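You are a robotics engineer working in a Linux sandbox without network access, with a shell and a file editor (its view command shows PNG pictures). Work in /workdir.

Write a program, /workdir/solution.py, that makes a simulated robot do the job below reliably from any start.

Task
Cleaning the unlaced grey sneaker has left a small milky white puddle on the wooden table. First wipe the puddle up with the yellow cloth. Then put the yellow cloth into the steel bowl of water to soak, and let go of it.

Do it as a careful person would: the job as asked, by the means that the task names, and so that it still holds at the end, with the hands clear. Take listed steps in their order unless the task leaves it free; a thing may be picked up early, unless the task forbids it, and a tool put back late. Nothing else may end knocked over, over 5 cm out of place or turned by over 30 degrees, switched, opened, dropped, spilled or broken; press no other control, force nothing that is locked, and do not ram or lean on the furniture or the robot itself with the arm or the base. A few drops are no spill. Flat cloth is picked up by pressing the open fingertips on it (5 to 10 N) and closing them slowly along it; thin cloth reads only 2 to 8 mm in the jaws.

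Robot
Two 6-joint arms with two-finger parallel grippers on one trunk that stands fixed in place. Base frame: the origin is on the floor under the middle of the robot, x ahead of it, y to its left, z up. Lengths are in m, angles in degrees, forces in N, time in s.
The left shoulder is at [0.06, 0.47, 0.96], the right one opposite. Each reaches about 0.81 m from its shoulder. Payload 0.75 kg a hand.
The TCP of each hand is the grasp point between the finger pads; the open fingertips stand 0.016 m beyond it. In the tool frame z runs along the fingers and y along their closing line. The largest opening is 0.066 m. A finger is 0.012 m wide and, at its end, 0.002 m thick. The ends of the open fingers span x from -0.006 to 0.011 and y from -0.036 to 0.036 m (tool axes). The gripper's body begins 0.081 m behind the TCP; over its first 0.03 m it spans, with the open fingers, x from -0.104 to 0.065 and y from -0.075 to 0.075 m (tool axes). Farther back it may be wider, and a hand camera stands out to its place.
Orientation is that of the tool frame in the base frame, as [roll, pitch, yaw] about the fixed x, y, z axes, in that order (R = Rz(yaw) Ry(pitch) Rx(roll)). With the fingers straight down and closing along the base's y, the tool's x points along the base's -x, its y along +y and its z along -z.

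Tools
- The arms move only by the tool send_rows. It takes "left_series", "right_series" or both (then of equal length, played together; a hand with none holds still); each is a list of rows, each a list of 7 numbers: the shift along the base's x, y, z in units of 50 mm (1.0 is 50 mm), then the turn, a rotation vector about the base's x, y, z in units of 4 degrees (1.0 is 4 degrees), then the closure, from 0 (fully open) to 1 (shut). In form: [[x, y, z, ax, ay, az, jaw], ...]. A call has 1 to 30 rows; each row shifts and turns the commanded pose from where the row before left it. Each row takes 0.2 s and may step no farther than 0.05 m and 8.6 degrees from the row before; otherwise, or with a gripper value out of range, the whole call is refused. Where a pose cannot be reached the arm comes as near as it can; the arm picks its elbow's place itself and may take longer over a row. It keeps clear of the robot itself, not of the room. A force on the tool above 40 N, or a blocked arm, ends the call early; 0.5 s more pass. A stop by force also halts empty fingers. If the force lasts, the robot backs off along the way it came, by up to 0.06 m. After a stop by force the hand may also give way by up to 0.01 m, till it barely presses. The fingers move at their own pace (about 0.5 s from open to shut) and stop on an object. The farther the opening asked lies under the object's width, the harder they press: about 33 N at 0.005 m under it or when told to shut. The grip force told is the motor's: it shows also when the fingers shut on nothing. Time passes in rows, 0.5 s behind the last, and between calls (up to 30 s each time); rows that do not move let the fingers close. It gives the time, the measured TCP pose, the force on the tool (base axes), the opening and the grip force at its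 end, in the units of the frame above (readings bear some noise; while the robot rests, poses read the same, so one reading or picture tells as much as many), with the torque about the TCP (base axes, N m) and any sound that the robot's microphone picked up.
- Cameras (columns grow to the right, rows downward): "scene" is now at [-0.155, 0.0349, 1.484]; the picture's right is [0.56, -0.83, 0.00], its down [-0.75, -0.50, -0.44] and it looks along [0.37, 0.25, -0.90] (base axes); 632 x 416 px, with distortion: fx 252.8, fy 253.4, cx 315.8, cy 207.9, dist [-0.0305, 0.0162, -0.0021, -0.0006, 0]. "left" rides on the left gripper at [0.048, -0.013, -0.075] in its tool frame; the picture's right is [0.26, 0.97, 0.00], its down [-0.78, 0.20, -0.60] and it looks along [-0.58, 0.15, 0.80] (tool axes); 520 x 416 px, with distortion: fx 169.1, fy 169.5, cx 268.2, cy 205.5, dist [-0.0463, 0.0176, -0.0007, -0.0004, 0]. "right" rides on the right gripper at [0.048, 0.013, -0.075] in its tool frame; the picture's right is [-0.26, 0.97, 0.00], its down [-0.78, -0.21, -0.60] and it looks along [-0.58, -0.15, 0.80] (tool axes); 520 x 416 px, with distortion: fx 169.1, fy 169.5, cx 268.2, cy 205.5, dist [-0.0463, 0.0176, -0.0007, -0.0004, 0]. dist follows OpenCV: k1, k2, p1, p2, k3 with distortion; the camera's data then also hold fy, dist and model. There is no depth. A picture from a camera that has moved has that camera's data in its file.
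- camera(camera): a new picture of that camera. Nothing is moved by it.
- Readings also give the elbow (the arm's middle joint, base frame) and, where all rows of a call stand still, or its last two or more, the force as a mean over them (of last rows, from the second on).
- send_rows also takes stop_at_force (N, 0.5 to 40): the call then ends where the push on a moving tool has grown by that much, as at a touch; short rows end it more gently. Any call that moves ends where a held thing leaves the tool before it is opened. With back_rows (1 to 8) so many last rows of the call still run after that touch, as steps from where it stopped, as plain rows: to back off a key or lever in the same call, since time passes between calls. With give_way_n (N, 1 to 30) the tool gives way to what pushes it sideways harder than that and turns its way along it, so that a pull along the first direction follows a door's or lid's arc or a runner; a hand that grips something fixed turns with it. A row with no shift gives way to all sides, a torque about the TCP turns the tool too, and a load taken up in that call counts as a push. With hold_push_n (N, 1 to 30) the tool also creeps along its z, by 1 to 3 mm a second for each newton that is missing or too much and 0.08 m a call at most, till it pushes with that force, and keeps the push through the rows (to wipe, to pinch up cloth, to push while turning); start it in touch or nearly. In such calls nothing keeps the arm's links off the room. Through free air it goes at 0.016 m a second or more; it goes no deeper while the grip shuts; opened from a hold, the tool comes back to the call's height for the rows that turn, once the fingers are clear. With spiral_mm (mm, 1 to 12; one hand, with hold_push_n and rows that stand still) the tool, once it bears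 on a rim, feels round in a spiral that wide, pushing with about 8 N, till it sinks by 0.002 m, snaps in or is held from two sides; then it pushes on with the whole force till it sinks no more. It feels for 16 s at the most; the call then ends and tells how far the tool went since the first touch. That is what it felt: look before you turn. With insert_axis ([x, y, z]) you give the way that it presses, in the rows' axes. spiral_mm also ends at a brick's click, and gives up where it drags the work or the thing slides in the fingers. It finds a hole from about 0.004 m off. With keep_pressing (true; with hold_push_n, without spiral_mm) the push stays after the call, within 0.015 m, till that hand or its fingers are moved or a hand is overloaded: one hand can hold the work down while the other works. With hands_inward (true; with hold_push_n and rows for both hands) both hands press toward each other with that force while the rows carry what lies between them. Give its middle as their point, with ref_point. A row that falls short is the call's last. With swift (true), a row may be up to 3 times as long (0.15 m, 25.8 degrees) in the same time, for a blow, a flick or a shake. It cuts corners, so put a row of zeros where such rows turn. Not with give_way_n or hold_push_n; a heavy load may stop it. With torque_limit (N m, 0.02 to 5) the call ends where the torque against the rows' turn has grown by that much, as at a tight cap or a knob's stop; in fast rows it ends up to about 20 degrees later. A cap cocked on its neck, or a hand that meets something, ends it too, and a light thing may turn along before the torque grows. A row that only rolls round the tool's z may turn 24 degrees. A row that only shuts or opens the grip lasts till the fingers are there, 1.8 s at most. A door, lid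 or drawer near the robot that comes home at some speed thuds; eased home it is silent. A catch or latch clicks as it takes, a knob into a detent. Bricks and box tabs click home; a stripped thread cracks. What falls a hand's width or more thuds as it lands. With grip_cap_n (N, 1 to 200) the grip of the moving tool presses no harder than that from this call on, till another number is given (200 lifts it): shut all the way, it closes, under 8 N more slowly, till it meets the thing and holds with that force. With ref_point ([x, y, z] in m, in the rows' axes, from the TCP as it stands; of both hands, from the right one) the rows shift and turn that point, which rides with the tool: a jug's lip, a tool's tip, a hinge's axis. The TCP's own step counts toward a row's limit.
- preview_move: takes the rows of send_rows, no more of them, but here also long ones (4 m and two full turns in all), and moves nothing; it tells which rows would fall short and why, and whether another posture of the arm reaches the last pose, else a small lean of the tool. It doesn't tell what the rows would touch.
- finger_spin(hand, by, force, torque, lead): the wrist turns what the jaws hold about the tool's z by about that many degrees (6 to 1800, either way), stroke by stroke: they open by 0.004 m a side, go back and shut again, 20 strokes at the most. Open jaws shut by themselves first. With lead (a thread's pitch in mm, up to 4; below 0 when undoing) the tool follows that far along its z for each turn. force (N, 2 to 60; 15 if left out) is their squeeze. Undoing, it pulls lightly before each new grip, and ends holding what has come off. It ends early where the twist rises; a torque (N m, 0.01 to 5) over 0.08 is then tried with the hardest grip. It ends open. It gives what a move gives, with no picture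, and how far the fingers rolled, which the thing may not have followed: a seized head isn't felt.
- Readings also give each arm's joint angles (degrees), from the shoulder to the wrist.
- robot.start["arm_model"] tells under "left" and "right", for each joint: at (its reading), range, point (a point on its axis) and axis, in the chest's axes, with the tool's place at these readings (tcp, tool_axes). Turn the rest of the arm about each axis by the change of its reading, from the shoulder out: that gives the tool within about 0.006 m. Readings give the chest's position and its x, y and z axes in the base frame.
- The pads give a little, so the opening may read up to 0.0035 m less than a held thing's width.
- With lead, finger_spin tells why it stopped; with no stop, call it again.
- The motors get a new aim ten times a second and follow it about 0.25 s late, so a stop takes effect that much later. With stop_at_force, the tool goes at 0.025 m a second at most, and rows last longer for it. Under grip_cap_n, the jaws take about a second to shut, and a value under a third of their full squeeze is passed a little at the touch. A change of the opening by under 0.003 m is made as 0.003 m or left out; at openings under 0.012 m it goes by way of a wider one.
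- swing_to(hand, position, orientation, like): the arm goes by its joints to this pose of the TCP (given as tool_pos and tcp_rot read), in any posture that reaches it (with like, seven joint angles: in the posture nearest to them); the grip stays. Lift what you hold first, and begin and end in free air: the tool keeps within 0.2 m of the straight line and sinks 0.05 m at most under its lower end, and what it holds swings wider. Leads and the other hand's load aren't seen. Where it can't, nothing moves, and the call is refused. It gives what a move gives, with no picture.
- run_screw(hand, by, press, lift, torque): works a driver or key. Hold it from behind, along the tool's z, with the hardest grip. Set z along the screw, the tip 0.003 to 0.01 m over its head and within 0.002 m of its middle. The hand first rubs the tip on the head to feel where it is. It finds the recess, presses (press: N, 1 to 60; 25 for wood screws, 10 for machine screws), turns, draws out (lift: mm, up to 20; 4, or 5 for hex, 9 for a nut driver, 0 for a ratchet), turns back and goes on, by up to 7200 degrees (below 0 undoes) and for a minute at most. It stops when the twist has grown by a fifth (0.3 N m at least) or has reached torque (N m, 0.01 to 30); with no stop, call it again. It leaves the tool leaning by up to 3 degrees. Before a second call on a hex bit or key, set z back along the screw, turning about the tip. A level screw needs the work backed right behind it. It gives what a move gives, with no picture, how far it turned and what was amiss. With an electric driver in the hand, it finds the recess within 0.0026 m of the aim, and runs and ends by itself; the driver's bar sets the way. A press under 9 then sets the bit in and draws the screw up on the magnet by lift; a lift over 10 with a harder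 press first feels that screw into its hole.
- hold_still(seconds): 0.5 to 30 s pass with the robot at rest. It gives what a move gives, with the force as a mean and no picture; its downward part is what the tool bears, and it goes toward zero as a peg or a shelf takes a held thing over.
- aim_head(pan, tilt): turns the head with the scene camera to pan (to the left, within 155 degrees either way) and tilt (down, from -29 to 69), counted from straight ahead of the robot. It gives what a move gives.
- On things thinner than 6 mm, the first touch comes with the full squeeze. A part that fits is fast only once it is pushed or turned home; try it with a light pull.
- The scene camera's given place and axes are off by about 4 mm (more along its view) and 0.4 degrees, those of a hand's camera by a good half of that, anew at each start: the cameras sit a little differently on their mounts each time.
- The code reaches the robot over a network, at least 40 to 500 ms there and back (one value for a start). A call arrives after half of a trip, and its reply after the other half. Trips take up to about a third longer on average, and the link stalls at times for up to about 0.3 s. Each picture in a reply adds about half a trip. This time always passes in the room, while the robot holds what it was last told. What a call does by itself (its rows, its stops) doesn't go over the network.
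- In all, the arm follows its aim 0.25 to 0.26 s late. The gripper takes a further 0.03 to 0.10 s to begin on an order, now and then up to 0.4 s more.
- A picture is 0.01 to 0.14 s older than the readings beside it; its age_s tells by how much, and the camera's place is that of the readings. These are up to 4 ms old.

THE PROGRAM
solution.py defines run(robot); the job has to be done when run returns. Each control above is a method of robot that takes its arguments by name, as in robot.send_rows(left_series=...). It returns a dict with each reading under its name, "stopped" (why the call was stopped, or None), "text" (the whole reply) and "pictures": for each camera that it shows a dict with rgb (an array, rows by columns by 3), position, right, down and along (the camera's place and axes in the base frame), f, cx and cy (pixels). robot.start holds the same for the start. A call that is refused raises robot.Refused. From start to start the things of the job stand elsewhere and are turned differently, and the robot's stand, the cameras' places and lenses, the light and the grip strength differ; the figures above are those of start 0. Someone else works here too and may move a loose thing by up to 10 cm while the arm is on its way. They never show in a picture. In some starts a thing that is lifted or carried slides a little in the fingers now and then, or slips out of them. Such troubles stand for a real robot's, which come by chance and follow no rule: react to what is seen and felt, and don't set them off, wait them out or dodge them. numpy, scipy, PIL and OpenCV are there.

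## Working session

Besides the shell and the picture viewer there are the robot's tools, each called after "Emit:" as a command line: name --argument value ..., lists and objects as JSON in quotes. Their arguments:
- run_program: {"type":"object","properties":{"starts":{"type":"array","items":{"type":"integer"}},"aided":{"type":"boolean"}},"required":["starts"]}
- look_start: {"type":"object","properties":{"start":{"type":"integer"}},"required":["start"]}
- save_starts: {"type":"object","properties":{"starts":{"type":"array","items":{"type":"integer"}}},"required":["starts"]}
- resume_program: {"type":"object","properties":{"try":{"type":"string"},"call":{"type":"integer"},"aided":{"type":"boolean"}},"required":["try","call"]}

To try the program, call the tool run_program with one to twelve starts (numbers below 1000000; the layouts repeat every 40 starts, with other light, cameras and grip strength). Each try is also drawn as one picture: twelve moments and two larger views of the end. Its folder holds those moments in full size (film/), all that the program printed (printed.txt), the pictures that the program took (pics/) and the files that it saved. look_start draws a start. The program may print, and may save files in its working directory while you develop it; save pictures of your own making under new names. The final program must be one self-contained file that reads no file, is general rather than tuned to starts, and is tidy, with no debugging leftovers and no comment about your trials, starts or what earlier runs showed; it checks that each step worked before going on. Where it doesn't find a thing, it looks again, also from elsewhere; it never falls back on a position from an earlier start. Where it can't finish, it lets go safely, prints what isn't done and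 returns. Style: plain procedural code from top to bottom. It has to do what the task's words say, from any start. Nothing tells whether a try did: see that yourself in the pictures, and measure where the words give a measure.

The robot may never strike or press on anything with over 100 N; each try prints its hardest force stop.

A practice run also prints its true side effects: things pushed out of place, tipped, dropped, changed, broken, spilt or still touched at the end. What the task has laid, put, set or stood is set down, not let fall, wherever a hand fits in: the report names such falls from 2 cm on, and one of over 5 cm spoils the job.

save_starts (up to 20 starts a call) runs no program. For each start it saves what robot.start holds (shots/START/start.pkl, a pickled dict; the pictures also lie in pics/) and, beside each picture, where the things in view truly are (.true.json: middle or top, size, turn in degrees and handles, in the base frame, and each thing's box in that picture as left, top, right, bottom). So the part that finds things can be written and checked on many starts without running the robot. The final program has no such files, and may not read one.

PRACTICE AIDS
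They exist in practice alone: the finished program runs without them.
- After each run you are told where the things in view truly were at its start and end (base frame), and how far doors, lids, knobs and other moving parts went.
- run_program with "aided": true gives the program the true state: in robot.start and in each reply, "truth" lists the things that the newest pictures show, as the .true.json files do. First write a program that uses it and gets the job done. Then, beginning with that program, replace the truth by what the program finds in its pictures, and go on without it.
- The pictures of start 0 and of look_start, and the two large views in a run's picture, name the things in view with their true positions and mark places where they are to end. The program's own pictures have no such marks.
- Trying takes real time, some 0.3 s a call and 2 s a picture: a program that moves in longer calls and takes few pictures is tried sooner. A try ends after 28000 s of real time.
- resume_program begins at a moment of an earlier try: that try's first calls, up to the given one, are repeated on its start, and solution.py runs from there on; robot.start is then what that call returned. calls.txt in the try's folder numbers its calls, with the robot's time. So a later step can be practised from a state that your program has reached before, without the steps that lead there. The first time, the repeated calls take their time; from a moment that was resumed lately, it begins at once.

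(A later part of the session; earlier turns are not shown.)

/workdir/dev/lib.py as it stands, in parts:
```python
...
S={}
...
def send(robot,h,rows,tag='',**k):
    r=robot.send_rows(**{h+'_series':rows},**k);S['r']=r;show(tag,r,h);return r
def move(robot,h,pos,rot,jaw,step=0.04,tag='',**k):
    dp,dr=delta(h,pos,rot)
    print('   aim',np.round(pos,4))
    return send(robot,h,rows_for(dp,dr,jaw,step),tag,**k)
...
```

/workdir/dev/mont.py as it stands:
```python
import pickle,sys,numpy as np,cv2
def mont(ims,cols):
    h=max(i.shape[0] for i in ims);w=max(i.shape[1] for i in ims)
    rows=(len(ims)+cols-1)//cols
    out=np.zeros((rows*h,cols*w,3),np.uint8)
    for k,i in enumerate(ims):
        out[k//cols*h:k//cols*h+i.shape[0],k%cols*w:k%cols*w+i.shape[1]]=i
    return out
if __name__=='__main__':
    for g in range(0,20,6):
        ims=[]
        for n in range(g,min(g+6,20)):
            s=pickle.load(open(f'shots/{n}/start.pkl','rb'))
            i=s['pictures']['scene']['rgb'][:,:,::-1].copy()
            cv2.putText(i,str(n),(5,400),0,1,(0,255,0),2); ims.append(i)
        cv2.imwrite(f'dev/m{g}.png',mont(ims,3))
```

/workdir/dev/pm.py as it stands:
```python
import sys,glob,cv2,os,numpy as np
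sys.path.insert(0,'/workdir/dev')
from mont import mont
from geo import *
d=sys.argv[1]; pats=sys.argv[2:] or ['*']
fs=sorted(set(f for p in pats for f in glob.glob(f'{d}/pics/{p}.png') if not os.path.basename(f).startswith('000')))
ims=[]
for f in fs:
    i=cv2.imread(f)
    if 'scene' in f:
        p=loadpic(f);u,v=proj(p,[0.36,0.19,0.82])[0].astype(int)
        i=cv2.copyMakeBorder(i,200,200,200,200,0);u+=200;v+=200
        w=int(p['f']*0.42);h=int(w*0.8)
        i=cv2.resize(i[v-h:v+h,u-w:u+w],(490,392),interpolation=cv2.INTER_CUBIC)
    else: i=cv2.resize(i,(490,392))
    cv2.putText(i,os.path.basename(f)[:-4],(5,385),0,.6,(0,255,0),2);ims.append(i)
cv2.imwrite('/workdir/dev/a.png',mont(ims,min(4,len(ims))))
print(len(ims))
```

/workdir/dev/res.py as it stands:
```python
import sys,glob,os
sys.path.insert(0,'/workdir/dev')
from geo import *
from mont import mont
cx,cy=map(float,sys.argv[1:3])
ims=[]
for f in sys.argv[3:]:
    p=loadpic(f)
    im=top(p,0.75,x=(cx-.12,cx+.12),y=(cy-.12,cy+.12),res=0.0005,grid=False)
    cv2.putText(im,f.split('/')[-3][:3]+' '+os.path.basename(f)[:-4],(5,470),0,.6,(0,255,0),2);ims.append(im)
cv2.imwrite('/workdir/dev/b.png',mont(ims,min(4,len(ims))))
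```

```bash
cd /workdir; grep -v "TRUE steel" runs/007_start13/printed.txt | cut -c1-230 | head -52;  grep -v "TRUE" runs/007_start17/printed.txt | cut -c1-200 | head -42; grep smear runs/007_start1/printed.txt; python3 dev/pm.py runs/007_start13; cp dev/a.png dev/b.png; python3 dev/pm.py runs/007_start17
```

```text
1 park_right_hand t=2.8 p=[0.2889, 0.406, 1.1371] r=[179.9, -0.2, -180.0] F=[-1.3, 0.5, -0.5] w=0.066 g=0.1 j5=104.9  ["right joints allow a turn about the tool's z of: [170.0, -170.0]"]
2  aim_head {'pan': 20, 'tilt': 52}
3 views<look_for camera {'camera': 'scene'}
      TRUE microfibre cloth [0.352, 0.082, 0.768] [[0.458, 0.132, 0.764], [0.33, 0.163, 0.77], [0.213, 0.048, 0.753], [0.378, 0.007, 0.768]] 0.801 [[0.213, 0.048, 0.753], [0.313, 0.041, 0.778], [0.458, 0.132, 0.764], [0.329, 0.154
    find_bowl -> [0.336, 0.362]
    find_puddle -> (np.float64(41.9), [0.251, 0.234])
    holds_cloth -> 0.0
4 views<look_for<pick_up_cloth camera {'camera': 'scene'}
      TRUE microfibre cloth [0.352, 0.082, 0.768] [[0.458, 0.132, 0.764], [0.33, 0.163, 0.77], [0.213, 0.048, 0.753], [0.378, 0.007, 0.768]] 0.801 [[0.213, 0.048, 0.753], [0.313, 0.041, 0.778], [0.458, 0.132, 0.764], [0.329, 0.154
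    find_bowl -> [0.336, 0.362]
    find_cloth -> (np.float64(329.5), [0.355, 0.091])
    fit_gripper -> (-52, [-0.0, -0.0, 1.0], [0.356, 0.09, 0.766], [0.356, 0.09, 0.766])
5 move<pick_up_cloth t=7.2 p=[0.3545, 0.097, 0.94] r=[-179.7, -0.5, 128.4] F=[-9.5, 12.5, -1.0] w=0.066 g=0.1 j5=78.2  
6 move<pick_up_cloth t=8.6 p=[0.3572, 0.0835, 0.8382] r=[-180.0, 0.5, 127.4] F=[2.0, -0.4, 5.1] w=0.066 g=0.1 j5=62.6  
7 pick_up_cloth camera {'camera': 'scene'}
      TRUE microfibre cloth [0.352, 0.082, 0.768] [[0.458, 0.132, 0.764], [0.33, 0.163, 0.77], [0.213, 0.048, 0.753], [0.378, 0.007, 0.768]] 0.801 [[0.213, 0.048, 0.753], [0.313, 0.041, 0.778], [0.458, 0.132, 0.764], [0.329, 0.154
    find_cloth -> (np.float64(259.5), [0.332, 0.092])
    find_bowl -> [0.338, 0.362]
8 move<pick_up_cloth t=10.4 p=[0.3533, 0.0902, 0.7766] r=[180.0, 0.1, 127.4] F=[1.1, -3.4, 5.5] w=0.066 g=0.0 j5=53.9  
9 press_down<pick_up_cloth t=12.4 p=[0.3538, 0.0897, 0.7716] r=[180.0, 0.5, 127.1] F=[-3.0, 3.2, 11.8] w=0.066 g=0.0 j5=52.7  
10 set_jaw<pick_up_cloth t=25.5 p=[0.354, 0.0897, 0.7699] r=[180.0, 0.4, 127.6] F=[-2.4, 3.7, 11.3] w=0.0074 g=7.3 j5=52.7  
11 move<rise<pick_up_cloth t=27.5 p=[0.351, 0.095, 0.9132] r=[-180.0, -2.7, 127.6] F=[0.7, -1.6, -8.5] w=0.0069 g=6.6 j5=76.9  
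    holds_cloth -> 1.0
    fit_gripper -> (29, [0.17, -0.42, 0.89], [0.247, 0.191, 0.764], [0.299, 0.255, 0.764])
12 move<rise<wipe_puddle t=28.6 p=[0.3532, 0.0925, 0.9407] r=[180.0, -0.3, 127.6] F=[1.3, -1.2, -8.1] w=0.0069 g=7.3 j5=78.3  
13 move<wipe_puddle t=31.6 p=[0.2906, 0.1763, 0.9511] r=[177.8, 2.7, -151.5] F=[10.3, -11.8, 0.0] w=0.0069 g=6.0 j5=72.5  
14 wipe_puddle camera {'camera': 'scene'}
      TRUE microfibre cloth [0.303, 0.172, 0.891] [[0.358, 0.242, 0.851], [0.236, 0.23, 0.871], [0.249, 0.133, 0.821], [0.367, 0.136, 0.925]] 0.953 [[0.28, 0.166, 0.803], [0.278, 0.16, 0.888], [0.35, 0.237, 0.827], [0.249, 0.133, 
    find_bowl -> [0.336, 0.362]
15 move<wipe_puddle t=33.8 p=[0.2705, 0.2086, 0.8342] r=[155.0, 4.2, -150.6] F=[-7.3, 11.7, 0.8] w=0.0069 g=6.1 j5=75.6  
16 move<wipe_puddle t=35.5 p=[0.2592, 0.227, 0.7843] r=[153.7, 3.8, -151.3] F=[0.7, -3.3, 6.8] w=0.0069 g=6.6 j5=67.1  
17 press_down<wipe_puddle t=37.5 p=[0.2587, 0.2282, 0.7803] r=[153.9, 3.9, -151.3] F=[2.1, -4.3, 7.8] w=0.0069 g=6.4 j5=66.1  
18 wipe_puddle t=44.1 p=[0.2478, 0.2583, 0.7718] r=[152.5, 4.0, -151.3] F=[9.3, -10.5, 0.7] w=0.0069 g=6.3 j5=62.5  
19 wipe_puddle t=50.7 p=[0.2566, 0.2037, 0.7721] r=[153.1, 3.7, -151.0] F=[-9.8, 10.0, 11.1] w=0.0069 g=6.2 j5=68.6  
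20 wipe_puddle t=56.9 p=[0.2575, 0.2306, 0.7712] r=[153.4, 3.8, -151.3] F=[7.0, -14.6, 7.6] w=0.0069 g=6.6 j5=65.1  
21 move<wipe_puddle t=59.0 p=[0.2756, 0.2033, 0.9257] r=[151.1, 3.6, -150.4] F=[1.1, 0.3, -8.2] w=0.0069 g=6.0 j5=95.1  
22 move<check_table t=60.6 p=[0.3448, 0.203, 1.0265] r=[179.1, -0.6, -150.3] F=[1.8, -1.6, -5.9] w=0.0069 g=5.6 j5=86.3  
23 views<look_for<check_table camera {'camera': 'scene'}
      TRUE microfibre cloth [0.364, 0.191, 0.969] [[0.444, 0.211, 0.955], [0.325, 0.257, 0.929], [0.3, 0.169, 0.913], [0.425, 0.151, 1.01]] 1.03 [[0.336, 0.183, 0.875], [0.345, 0.19, 0.981], [0.402, 0.226, 0.897], [0.331, 0.123, 0
    find_bowl -> [0.336, 0.362]
    find_smears -> (np.float64(0.1), [0.264, 0.323])
    holds_cloth -> 1.0
24 views<look_for<put_cloth_in_bowl camera {'camera': 'scene'}
      TRUE microfibre cloth [0.36, 0.193, 0.967] [[0.437, 0.204, 0.953], [0.322, 0.265, 0.936], [0.291, 0.189, 0.917], [0.419, 0.147, 1.002]] 1.03 [[0.326, 0.197, 0.875], [0.342, 0.194, 0.978], [0.388, 0.224, 0.894], [0.323, 0.13,
    find_bowl -> [0.336, 0.362]
    find_bowl -> [0.336, 0.362]
    hanging_length -> 0.176
25 move<put_cloth_in_bowl t=63.2 p=[0.3368, 0.3581, 1.0287] r=[-178.1, -0.3, -150.6] F=[12.5, -5.5, 4.3] w=0.0069 g=6.1 j5=81.6  
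26 move<put_cloth_in_bowl t=64.3 p=[0.3344, 0.3633, 1.0027] r=[-178.9, 0.8, -150.5] F=[4.3, -0.4, 5.6] w=0.0069 g=6.1 j5=76.5  
27 put_cloth_in_bowl camera {'camera': 'scene'}
      TRUE microfibre cloth [0.348, 0.356, 0.943] [[0.428, 0.369, 0.927], [0.314, 0.428, 0.909], [0.282, 0.343, 0.888], [0.404, 0.308, 0.978]] 1.006 [[0.316, 0.358, 0.85], [0.329, 0.358, 0.953], [0.385, 0.39, 0.871], [0.308, 0.295
    find_bowl -> [0.336, 0.362]
1 park_right_hand t=2.6 p=[0.3545, 0.3868, 1.1115] r=[179.9, -0.6, -180.0] F=[1.9, 0.4, 2.1] w=0.066 g=0.1 j5=99.4  ["right joints allow a turn about the tool's z of: [170.0, -170.0]"]
2  aim_head {'pan': 20, 'tilt': 52}
3 views<look_for camera {'camera': 'scene'}
    find_bowl -> [0.426, 0.3]
    find_puddle -> (np.float64(48.8), [0.318, 0.157])
    holds_cloth -> 0.0
4 views<look_for<pick_up_cloth camera {'camera': 'scene'}
    find_bowl -> [0.426, 0.3]
    find_cloth -> (np.float64(326.0), [0.423, 0.014])
    fit_gripper -> (-51, [-0.13, 0.16, 0.98], [0.422, 0.017, 0.766], [0.422, 0.017, 0.766])
5 move<pick_up_cloth t=7.3 p=[0.4173, 0.023, 0.9352] r=[-179.7, 17.1, 128.9] F=[-12.0, 16.8, -3.9] w=0.066 g=0.0 j5=63.5  
6 move<pick_up_cloth t=8.8 p=[0.4221, 0.0155, 0.8352] r=[-179.9, 12.2, 128.3] F=[-14.8, 17.9, 1.0] w=0.066 g=0.1 j5=58.8  
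7 pick_up_cloth camera {'camera': 'scene'}
    find_cloth -> (np.float64(263.2), [0.403, 0.014])
    find_bowl -> [0.422, 0.298]
8 move<pick_up_cloth t=10.5 p=[0.4252, 0.0123, 0.7842] r=[-180.0, 13.1, 128.4] F=[4.5, -4.9, 4.2] w=0.066 g=0.0 j5=51.8  
9 press_down<pick_up_cloth t=12.6 p=[0.4264, 0.0112, 0.7697] r=[179.9, 13.0, 128.3] F=[-10.5, 12.5, 9.9] w=0.066 g=0.1 j5=50.8  
10 set_jaw<pick_up_cloth t=21.2 p=[0.4283, 0.0093, 0.7686] r=[179.9, 13.1, 128.3] F=[-11.5, 16.4, 9.9] w=0.0068 g=5.0 j5=51.0  
11 move<rise<pick_up_cloth t=23.2 p=[0.4243, 0.0132, 0.9037] r=[179.8, 17.8, 128.2] F=[-1.1, 2.6, -7.7] w=0.0068 g=4.5 j5=59.4  
    holds_cloth -> 1.0
    fit_gripper -> (29, [0.0, -0.21, 0.98], [0.28, 0.115, 0.766], [0.364, 0.199, 0.766])
12 move<rise<wipe_puddle t=24.4 p=[0.4255, 0.0104, 0.941] r=[180.0, 18.1, 128.3] F=[-2.4, 2.3, -9.1] w=0.0068 g=4.9 j5=65.5  
13 move<wipe_puddle t=27.5 p=[0.3547, 0.0959, 0.9557] r=[177.9, 3.2, -151.3] F=[13.8, -18.9, 0.3] w=0.0064 g=4.2 j5=82.4  
14 wipe_puddle camera {'camera': 'scene'}
    find_bowl -> [0.426, 0.3]
15 move<wipe_puddle t=29.7 p=[0.3376, 0.131, 0.844] r=[171.7, 6.2, -149.8] F=[3.9, -2.9, 5.4] w=0.0064 g=3.9 j5=68.3  
16 move<wipe_puddle t=31.4 p=[0.3232, 0.153, 0.7802] r=[169.5, 5.9, -150.8] F=[2.5, -4.0, 4.7] w=0.0064 g=4.8 j5=58.8  
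17 press_down<wipe_puddle t=33.5 p=[0.3236, 0.154, 0.7717] r=[169.8, 5.9, -150.8] F=[2.7, -5.8, 8.7] w=0.0064 g=4.0 j5=57.1  
18 wipe_puddle t=40.1 p=[0.3041, 0.1831, 0.7696] r=[169.4, 6.8, -150.8] F=[11.4, -8.0, 8.8] w=0.0048 g=33.0 j5=52.8  
19 wipe_puddle t=46.7 p=[0.3225, 0.1215, 0.7696] r=[169.1, 6.1, -151.1] F=[-11.3, 13.3, 11.3] w=0.0048 g=32.4 j5=61.8  
20 wipe_puddle t=53.0 p=[0.323, 0.1514, 0.7698] r=[169.5, 6.0, -151.1] F=[9.0, -16.4, 4.8] w=0.0048 g=32.9 j5=57.6  
21 move<wipe_puddle t=55.0 p=[0.3417, 0.1277, 0.9189] r=[166.6, 5.9, -150.7] F=[-1.1, 2.7, -9.2] w=0.0048 g=33.0 j5=87.0  
22 move<check_table t=56.7 p=[0.4111, 0.1218, 1.0297] r=[-176.9, 0.3, -150.0] F=[-5.0, 5.6, -9.7] w=0.0048 g=32.9 j5=91.8  
23 views<look_for<check_table camera {'camera': 'scene'}
    find_bowl -> [0.426, 0.3]
    find_smears -> (np.float64(0.0), '')
    holds_cloth -> 1.0
24 views<look_for<put_cloth_in_bowl camera {'camera': 'scene'}
    find_bowl -> [0.426, 0.3]
    find_bowl -> [0.426, 0.3]
    hanging_length -> 0.176
25 move<put_cloth_in_bowl t=59.7 p=[0.4281, 0.3001, 1.0252] r=[-178.9, -0.7, -150.0] F=[17.1, -8.4, 5.2] w=0.0048 g=33.7 j5=85.3  
    find_smears -> (np.float64(0.0), '')
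10
10
```

View /workdir/dev/b.png

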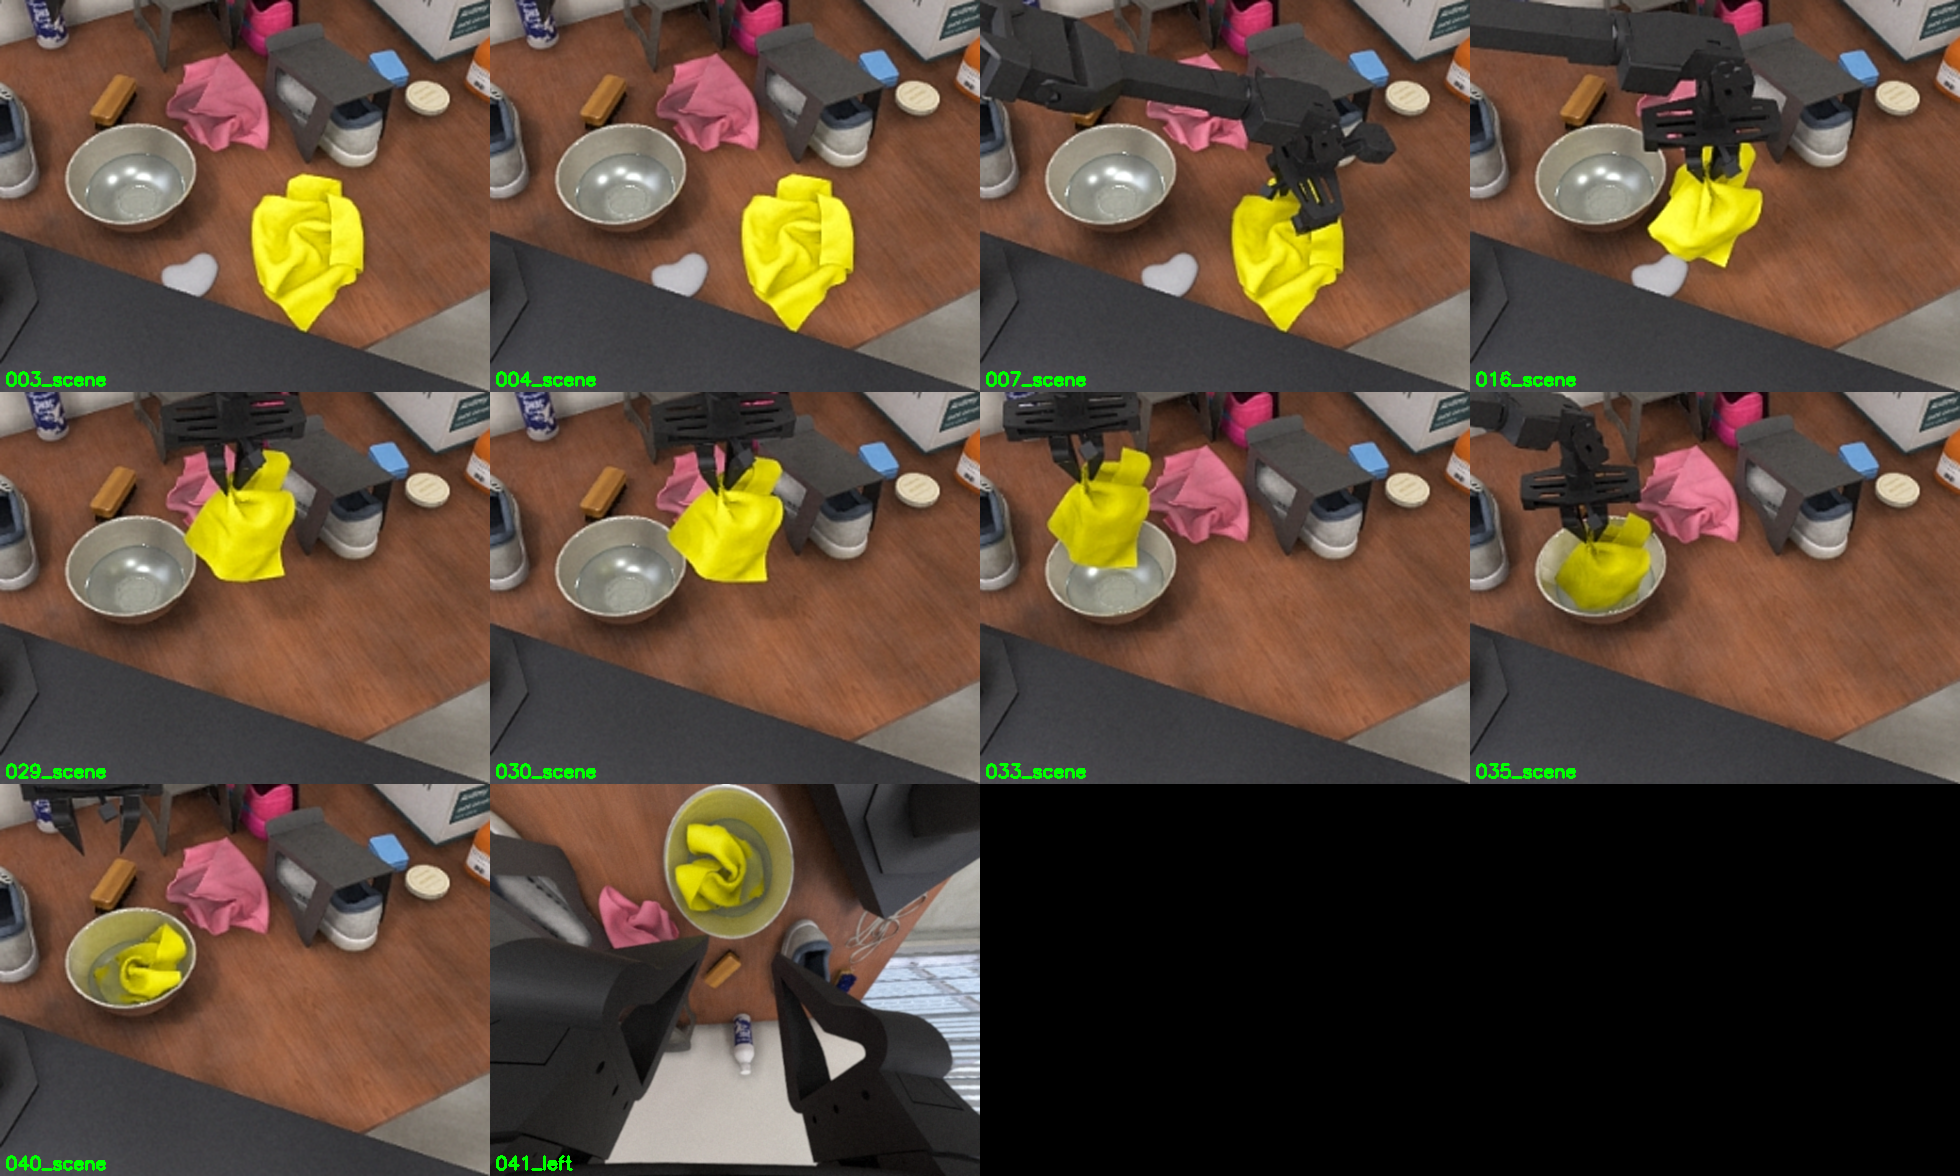

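View /workdir/dev/a.png

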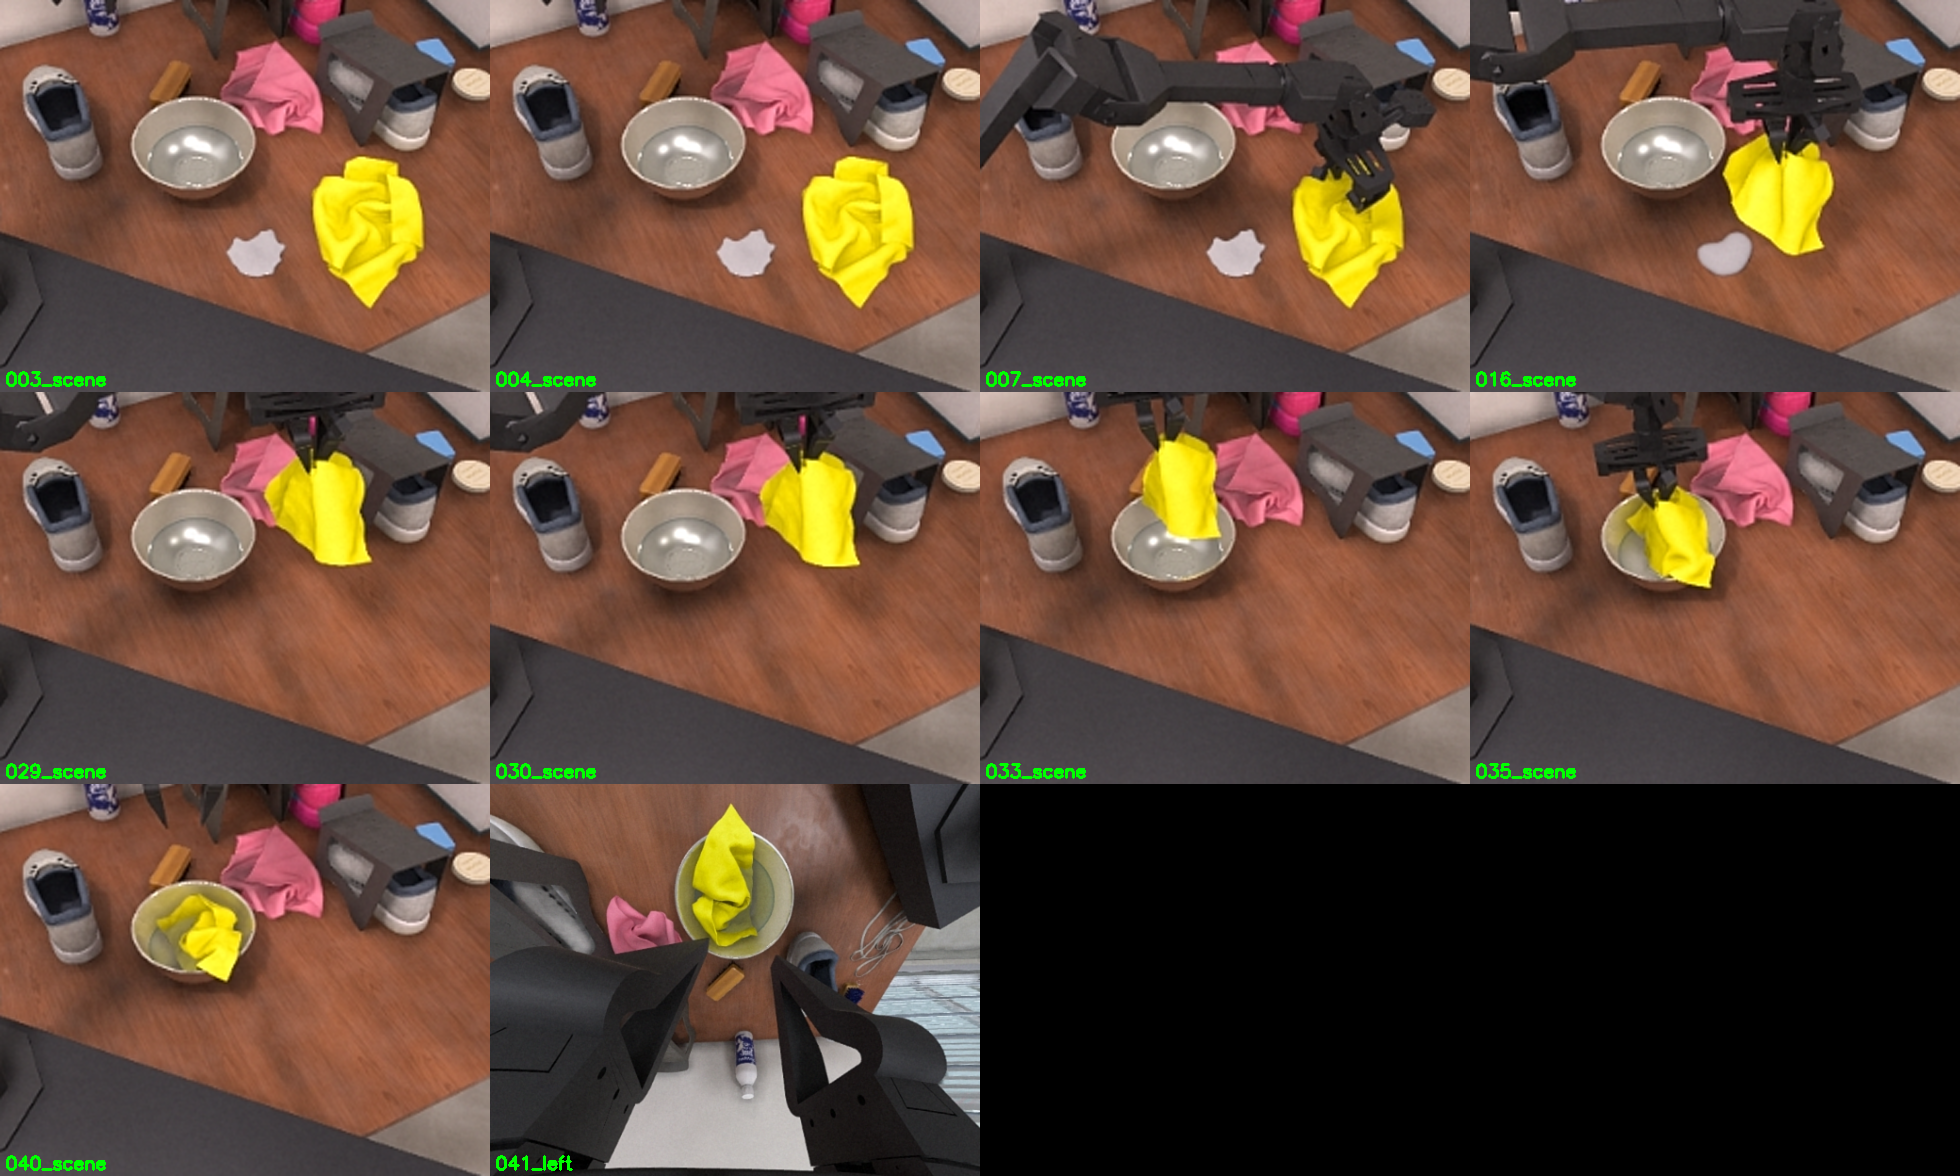

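```bash
cd /workdir && grep -v TRUE runs/007_start1/printed.txt | grep -o '^[0-9]* [a-z_<]* t=[0-9.]*\| w=.*j5' | paste - - | head -14; python3 dev/res.py 0.29 0.24 runs/007_start17/pics/{000_left,003_scene,040_scene,041_left}.png runs/007_start13/pics/{000_left,003_scene,040_scene,041_left}.png  runs/007_start1/pics/{000_left,003_scene}.png $(ls runs/007_start1/pics/*.png | tail -2)
```

```text
4 move<pick_up_cloth t=4.6	 w=0.0661 g=0.1 j5
5 move<pick_up_cloth t=6.0	 w=0.0661 g=0.0 j5
7 move<pick_up_cloth t=7.6	 w=0.0661 g=0.2 j5
8 press_down<pick_up_cloth t=9.6	 w=0.0659 g=0.0 j5
9 set_jaw<pick_up_cloth t=17.8	 w=0.0083 g=4.7 j5
10 move<rise<pick_up_cloth t=19.8	 w=0.0056 g=33.0 j5
11 move<rise<wipe_puddle t=20.9	 w=0.0056 g=32.9 j5
12 move<wipe_puddle t=23.9	 w=0.0054 g=32.0 j5
14 move<wipe_puddle t=26.1	 w=0.0054 g=31.9 j5
15 move<wipe_puddle t=27.8	 w=0.0054 g=31.8 j5
16 press_down<wipe_puddle t=29.8	 w=0.0054 g=32.6 j5
17 wipe_puddle t=36.4	 w=0.0054 g=32.9 j5
18 wipe_puddle t=43.0	 w=0.0054 g=31.9 j5
19 wipe_puddle t=49.2	 w=0.0056 g=32.4 j5
```

View /workdir/dev/b.png

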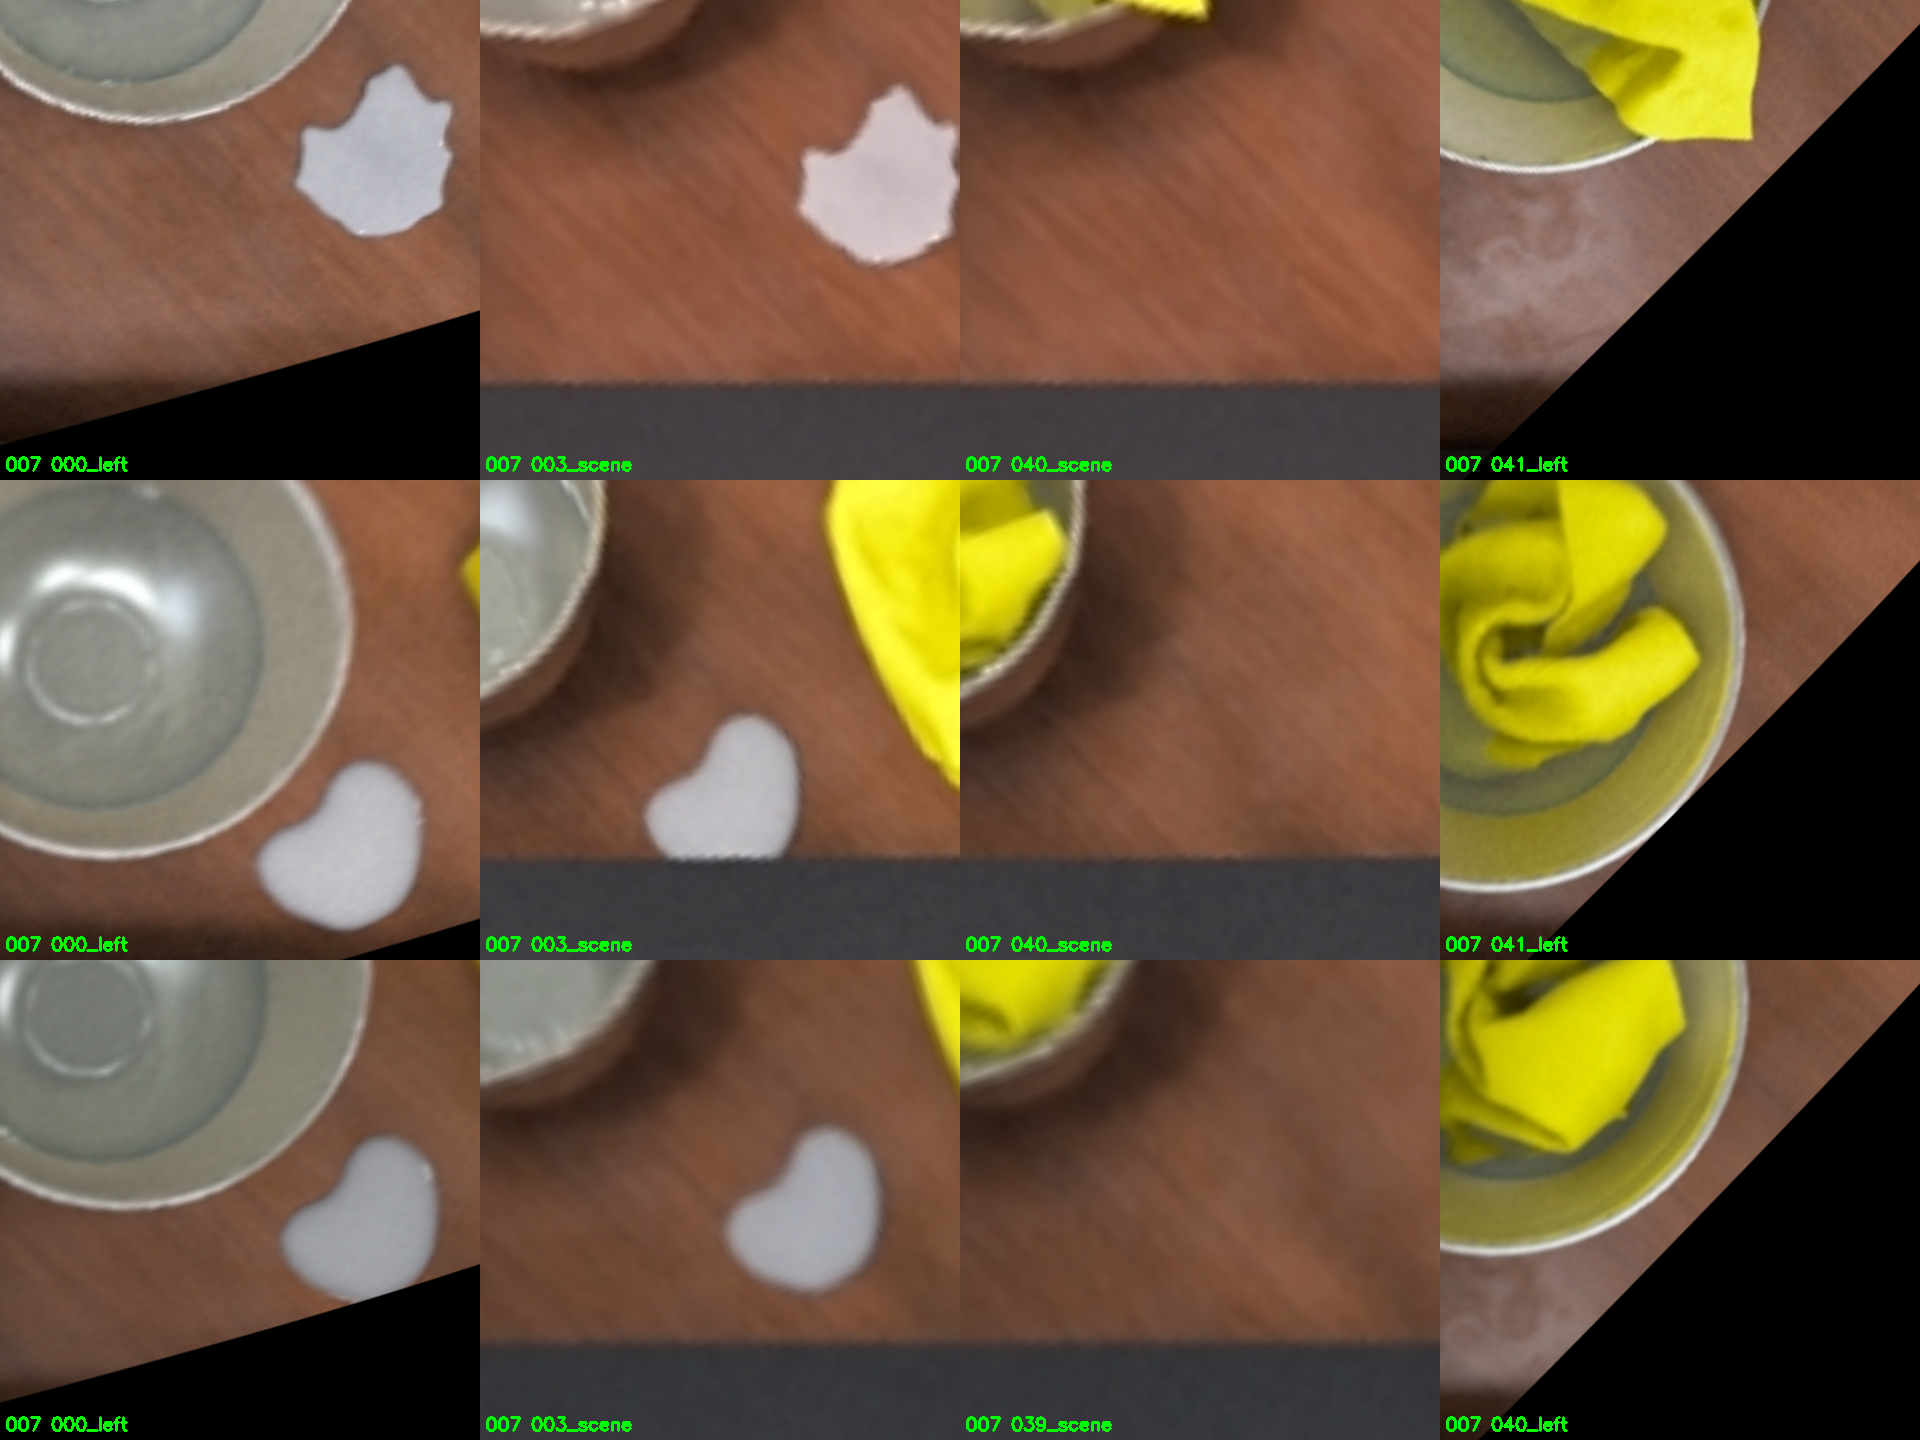

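```bash
cd /workdir && cat dev/lib.py > solution.py; cat >> solution.py <<'E'
def run(robot):
    S['r']=robot.start
    print(robot.start['text'])
    r=send(robot,'left',[[0,0,0,0,0,0,1]]*3,'still')
    r=send(robot,'left',[[0,0,0,0,0,0,0.94],[0,0,0,0,0,0,1],[0,0,0,0,0,0,1]],'wiggle')
    r=send(robot,'left',[[0,0,0,0,0,0,1]]*2,'cap',grip_cap_n=200)
    r=move(robot,'left',[0.40,0.05,0.95],None,1,tag='up')
    r=move(robot,'left',[0.4271, 0.298, 1.0334],Rot.from_euler('xyz',[177.8, -1.2, -150.3],degrees=True),1,tag='up')
    robot.camera(camera='left')
E
```

```text
(no output)
```

Emit:
resume_program --try "007_start17" --call 10

```text
start 17: the program ran to its end; ended at 30 s after 6 calls; force stops 0; side effects: yellow cloth is still touched; picture: runs/008_start17/film.png
truly, at the start (base frame, m): microfibre cloth middle [0.423, 0.012, 0.768], its own corners [[0.283, -0.023, 0.753], [0.383, -0.03, 0.778], [0.528, 0.062, 0.764], [0.4, 0.084, 0.752]], 45% lying open; steel bowl middle [0.423, 0.297, 0.793], turned -143.0 degrees; unlaced sneaker middle [0.445, 0.559, 0.814], turned 45.0 degrees; horsehair brush middle [0.578, 0.409, 0.771], turned 1.0 degrees; shoelace middle [0.218, 0.62, 0.752]
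truly, at the end (base frame, m): microfibre cloth middle [0.43, 0.293, 0.986], its own corners [[0.38, 0.254, 0.905], [0.425, 0.259, 0.961], [0.443, 0.364, 0.919], [0.365, 0.227, 0.95]], 22% lying open; steel bowl middle [0.423, 0.297, 0.793], turned -143.0 degrees; horsehair brush middle [0.578, 0.409, 0.771], turned 1.0 degrees; microfibre cloth middle [0.648, 0.229, 0.762], its own corners [[0.638, 0.143, 0.757], [0.613, 0.282, 0.768], [0.715, 0.327, 0.752], [0.569, 0.274, 0.768]], 44% lying open; unlaced sneaker middle [0.445, 0.559, 0.814], turned 45.0 degrees; shoe stacker middle [0.697, 0.069, 0.824], turned -46.0 degrees; laced sneaker middle [0.69, 0.063, 0.805], turned 51.0 degrees; shoe stacker middle [0.824, 0.391, 0.824], turned -44.0 degrees
t: 21.2
left_tool_pos: [0.4283, 0.0094, 0.7688]
left_tcp_rot: [179.9, 13.1, 128.3]
left_wrist_force: [-12.8, 15.3, 9.3]
left_mean force: [-12.17, 15.56, 9.66]
left_wrist_torque: [-0.05, 0.02, 0.0]
left_gripper_width: 0.0068
left_grip_force: 4.7
left_joint angles: [51.4, 52.7, 0.0, 63.2, 0.0, 51.0, -0.3]
left_elbow: [0.2309, 0.2546, 1.0941]
right_tool_pos: [0.3784, -0.4524, 1.0535]
right_tcp_rot: [179.6, -1.0, 180.0]
right_wrist_force: [2.3, 0.2, -0.5]
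right_mean force: [3.3, 0.53, 0.42]
right_wrist_torque: [-0.06, 0.14, -0.04]
right_gripper_width: 0.066
right_grip_force: 0.0
right_joint angles: [2.9, -7.0, 0.0, 99.2, 0.4, 88.8, 2.8]
right_elbow: [0.0829, -0.469, 1.2651]
left joints allow a turn about the tool's z of: [170.0, -170.0]
chest position: [-0.0002, 0.0, 0.96]
chest axes: [[1.0, 0.0, 0.0001], [0.0, 1.0, 0.0], [-0.0001, 0.0, 1.0]]
head pan, tilt: [20.0, 52.1]
still        t=22.4 p=[0.4284, 0.0093, 0.7688] r=[179.9, 13.1, 128.3] F=[-11.3, 13.2, 10.8] w=0.0068 g=4.9 stop=None
wiggle       t=23.9 p=[0.4289, 0.008, 0.7688] r=[180.0, 13.6, 128.3] F=[5.1, -7.0, 10.3] w=0.0052 g=25.7 stop=None
cap          t=25.0 p=[0.4289, 0.008, 0.7687] r=[-180.0, 13.6, 128.4] F=[4.4, -5.9, 10.3] w=0.0052 g=25.5 stop=None
   aim [0.4  0.05 0.95]
up           t=26.7 p=[0.3983, 0.0499, 0.9217] r=[180.0, 10.8, 128.3] F=[6.0, -9.7, -5.6] w=0.0052 g=25.5 stop=None
   aim [0.4271 0.298  1.0334]
up           t=29.8 p=[0.429, 0.2955, 1.0415] r=[175.4, -0.1, -151.2] F=[-2.6, 1.0, -9.3] w=0.0048 g=24.9 stop=None
```

```bash
cd /workdir; python3 dev/res.py 0.29 0.30 runs/007_start17/pics/041_left.png $(ls runs/008_start17/pics/*left.png | tail -1)
```

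```text
(no output)
```

View /workdir/dev/b.png

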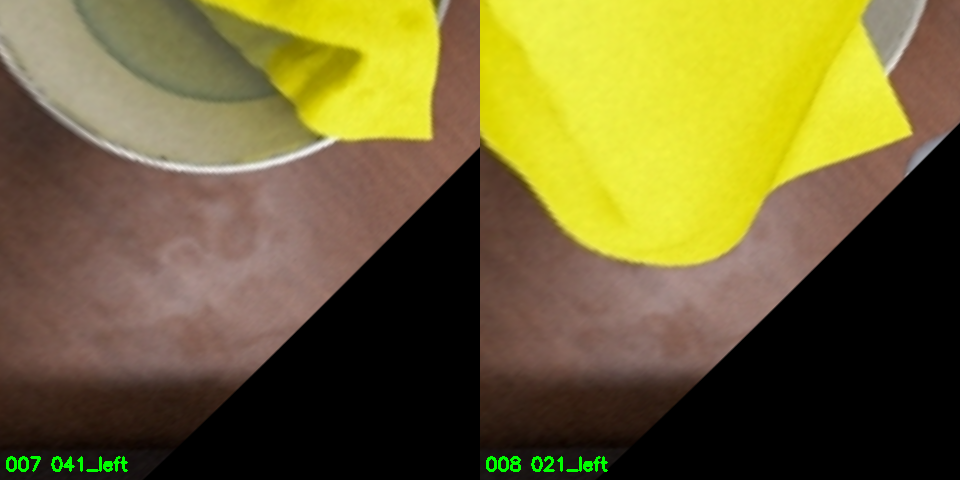

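```bash
cd /workdir && cat dev/lib.py > solution.py; cat >> solution.py <<'E'
def pics(robot):
    r=robot.camera(camera='scene');print([ (x['centre'],x['corners'],x['top_z']) for x in r['truth'] if x['name']=='microfibre cloth'][0])
def run(robot):
    S['r']=robot.start
    B=np.array([0.424,0.3])
    r=move(robot,'left',[*B,0.90],None,1,tag='down',step=0.015)
    laps=np.linspace(0,2,31);rad=np.interp(laps,[0,.3,1.4,2],[0,.045,.045,0]);z=np.interp(laps,[0,1.4,2],[0.9,0.85,0.82])
    d=np.diff(np.c_[rad*np.cos(2*np.pi*laps),rad*np.sin(2*np.pi*laps),z],axis=0)/0.05
    rows=[[*v,0,0,0,1] for v in d.tolist()]
    for k in range(0,30,10):
        send(robot,'left',rows[k:k+10],'helix');pics(robot)
    robot.camera(camera='left')
    r=move(robot,'left',[*B,0.81],None,1,tag='down',step=0.015)
    r=send(robot,'left',[[0,0,0,0,0,0,j] for j in (.7,.35)],'open')
    r=move(robot,'left',[*B,1.05],None,.35,tag='up',step=0.025)
    pics(robot);robot.camera(camera='left')
E
```

```text
(no output)
```

Emit:
resume_program --try "007_start17" --call 27 --aided true

```text
start 17: the program ran to its end; ended at 77 s after 13 calls; force stops 0; side effects: none; picture: runs/009_start17/film.png
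truly, at the start (base frame, m): microfibre cloth middle [0.423, 0.012, 0.768], its own corners [[0.283, -0.023, 0.753], [0.383, -0.03, 0.778], [0.528, 0.062, 0.764], [0.4, 0.084, 0.752]], 45% lying open; steel bowl middle [0.423, 0.297, 0.793], turned -143.0 degrees; unlaced sneaker middle [0.445, 0.559, 0.814], turned 45.0 degrees; horsehair brush middle [0.578, 0.409, 0.771], turned 1.0 degrees; shoelace middle [0.218, 0.62, 0.752]
truly, at the end (base frame, m): microfibre cloth middle [0.421, 0.281, 0.792], its own corners [[0.426, 0.255, 0.759], [0.391, 0.304, 0.766], [0.479, 0.34, 0.791], [0.378, 0.242, 0.831]], 20% lying open; steel bowl middle [0.423, 0.297, 0.793], turned -143.0 degrees; horsehair brush middle [0.578, 0.409, 0.771], turned 1.0 degrees; unlaced sneaker middle [0.445, 0.559, 0.814], turned 45.0 degrees; microfibre cloth middle [0.648, 0.229, 0.762], its own corners [[0.638, 0.143, 0.757], [0.613, 0.282, 0.768], [0.715, 0.327, 0.752], [0.569, 0.274, 0.768]], 44% lying open; shoe stacker middle [0.697, 0.069, 0.824], turned -46.0 degrees; laced sneaker middle [0.69, 0.063, 0.805], turned 51.0 degrees; shoe stacker middle [0.824, 0.391, 0.824], turned -44.0 degrees; bottle cap middle [0.721, 0.624, 0.931], turned -57.0 degrees
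   aim [0.424 0.3   0.9  ]
down         t=63.0 p=[0.4231, 0.3006, 0.9106] r=[-178.7, 1.0, -150.3] F=[3.4, -1.7, 6.9] w=0.0048 g=33.2 stop=None
helix        t=65.6 p=[0.3953, 0.2658, 0.8815] r=[-179.2, 0.8, -150.3] F=[-12.9, 8.6, -1.1] w=0.0048 g=33.1 stop=None
([0.401, 0.263, 0.827], [[0.454, 0.347, 0.786], [0.356, 0.299, 0.788], [0.356, 0.202, 0.834], [0.472, 0.26, 0.824]], 0.898)
helix        t=68.5 p=[0.3974, 0.3408, 0.8514] r=[-180.0, 0.1, -150.4] F=[14.8, -4.7, -3.8] w=0.0048 g=33.1 stop=None
([0.411, 0.305, 0.812], [[0.463, 0.354, 0.79], [0.364, 0.325, 0.844], [0.386, 0.224, 0.825], [0.492, 0.322, 0.812]], 0.871)
helix        t=71.3 p=[0.422, 0.2992, 0.8275] r=[-179.0, 1.0, -150.4] F=[6.1, -3.9, 4.6] w=0.0048 g=33.2 stop=None
([0.42, 0.281, 0.794], [[0.479, 0.34, 0.791], [0.389, 0.335, 0.768], [0.377, 0.236, 0.814], [0.483, 0.254, 0.806]], 0.852)
   aim [0.424 0.3   0.81 ]
down         t=72.8 p=[0.4233, 0.3005, 0.8136] r=[-178.7, 1.2, -150.5] F=[3.7, -2.1, 6.4] w=0.0048 g=32.8 stop=None
open         t=74.2 p=[0.424, 0.3013, 0.8123] r=[-178.7, 1.3, -150.1] F=[4.9, -1.3, 4.8] w=0.0428 g=0.1 stop=None
   aim [0.424 0.3   1.05 ]
up           t=76.9 p=[0.4242, 0.3006, 1.032] r=[179.5, -0.4, -150.2] F=[-1.8, 0.1, -8.4] w=0.0428 g=0.1 stop=None
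([0.421, 0.281, 0.792], [[0.479, 0.34, 0.791], [0.395, 0.339, 0.77], [0.37, 0.245, 0.806], [0.48, 0.249, 0.809]], 0.852)
```

```bash
cd /workdir; python3 dev/pm.py runs/009_start17
```

```text
7
```

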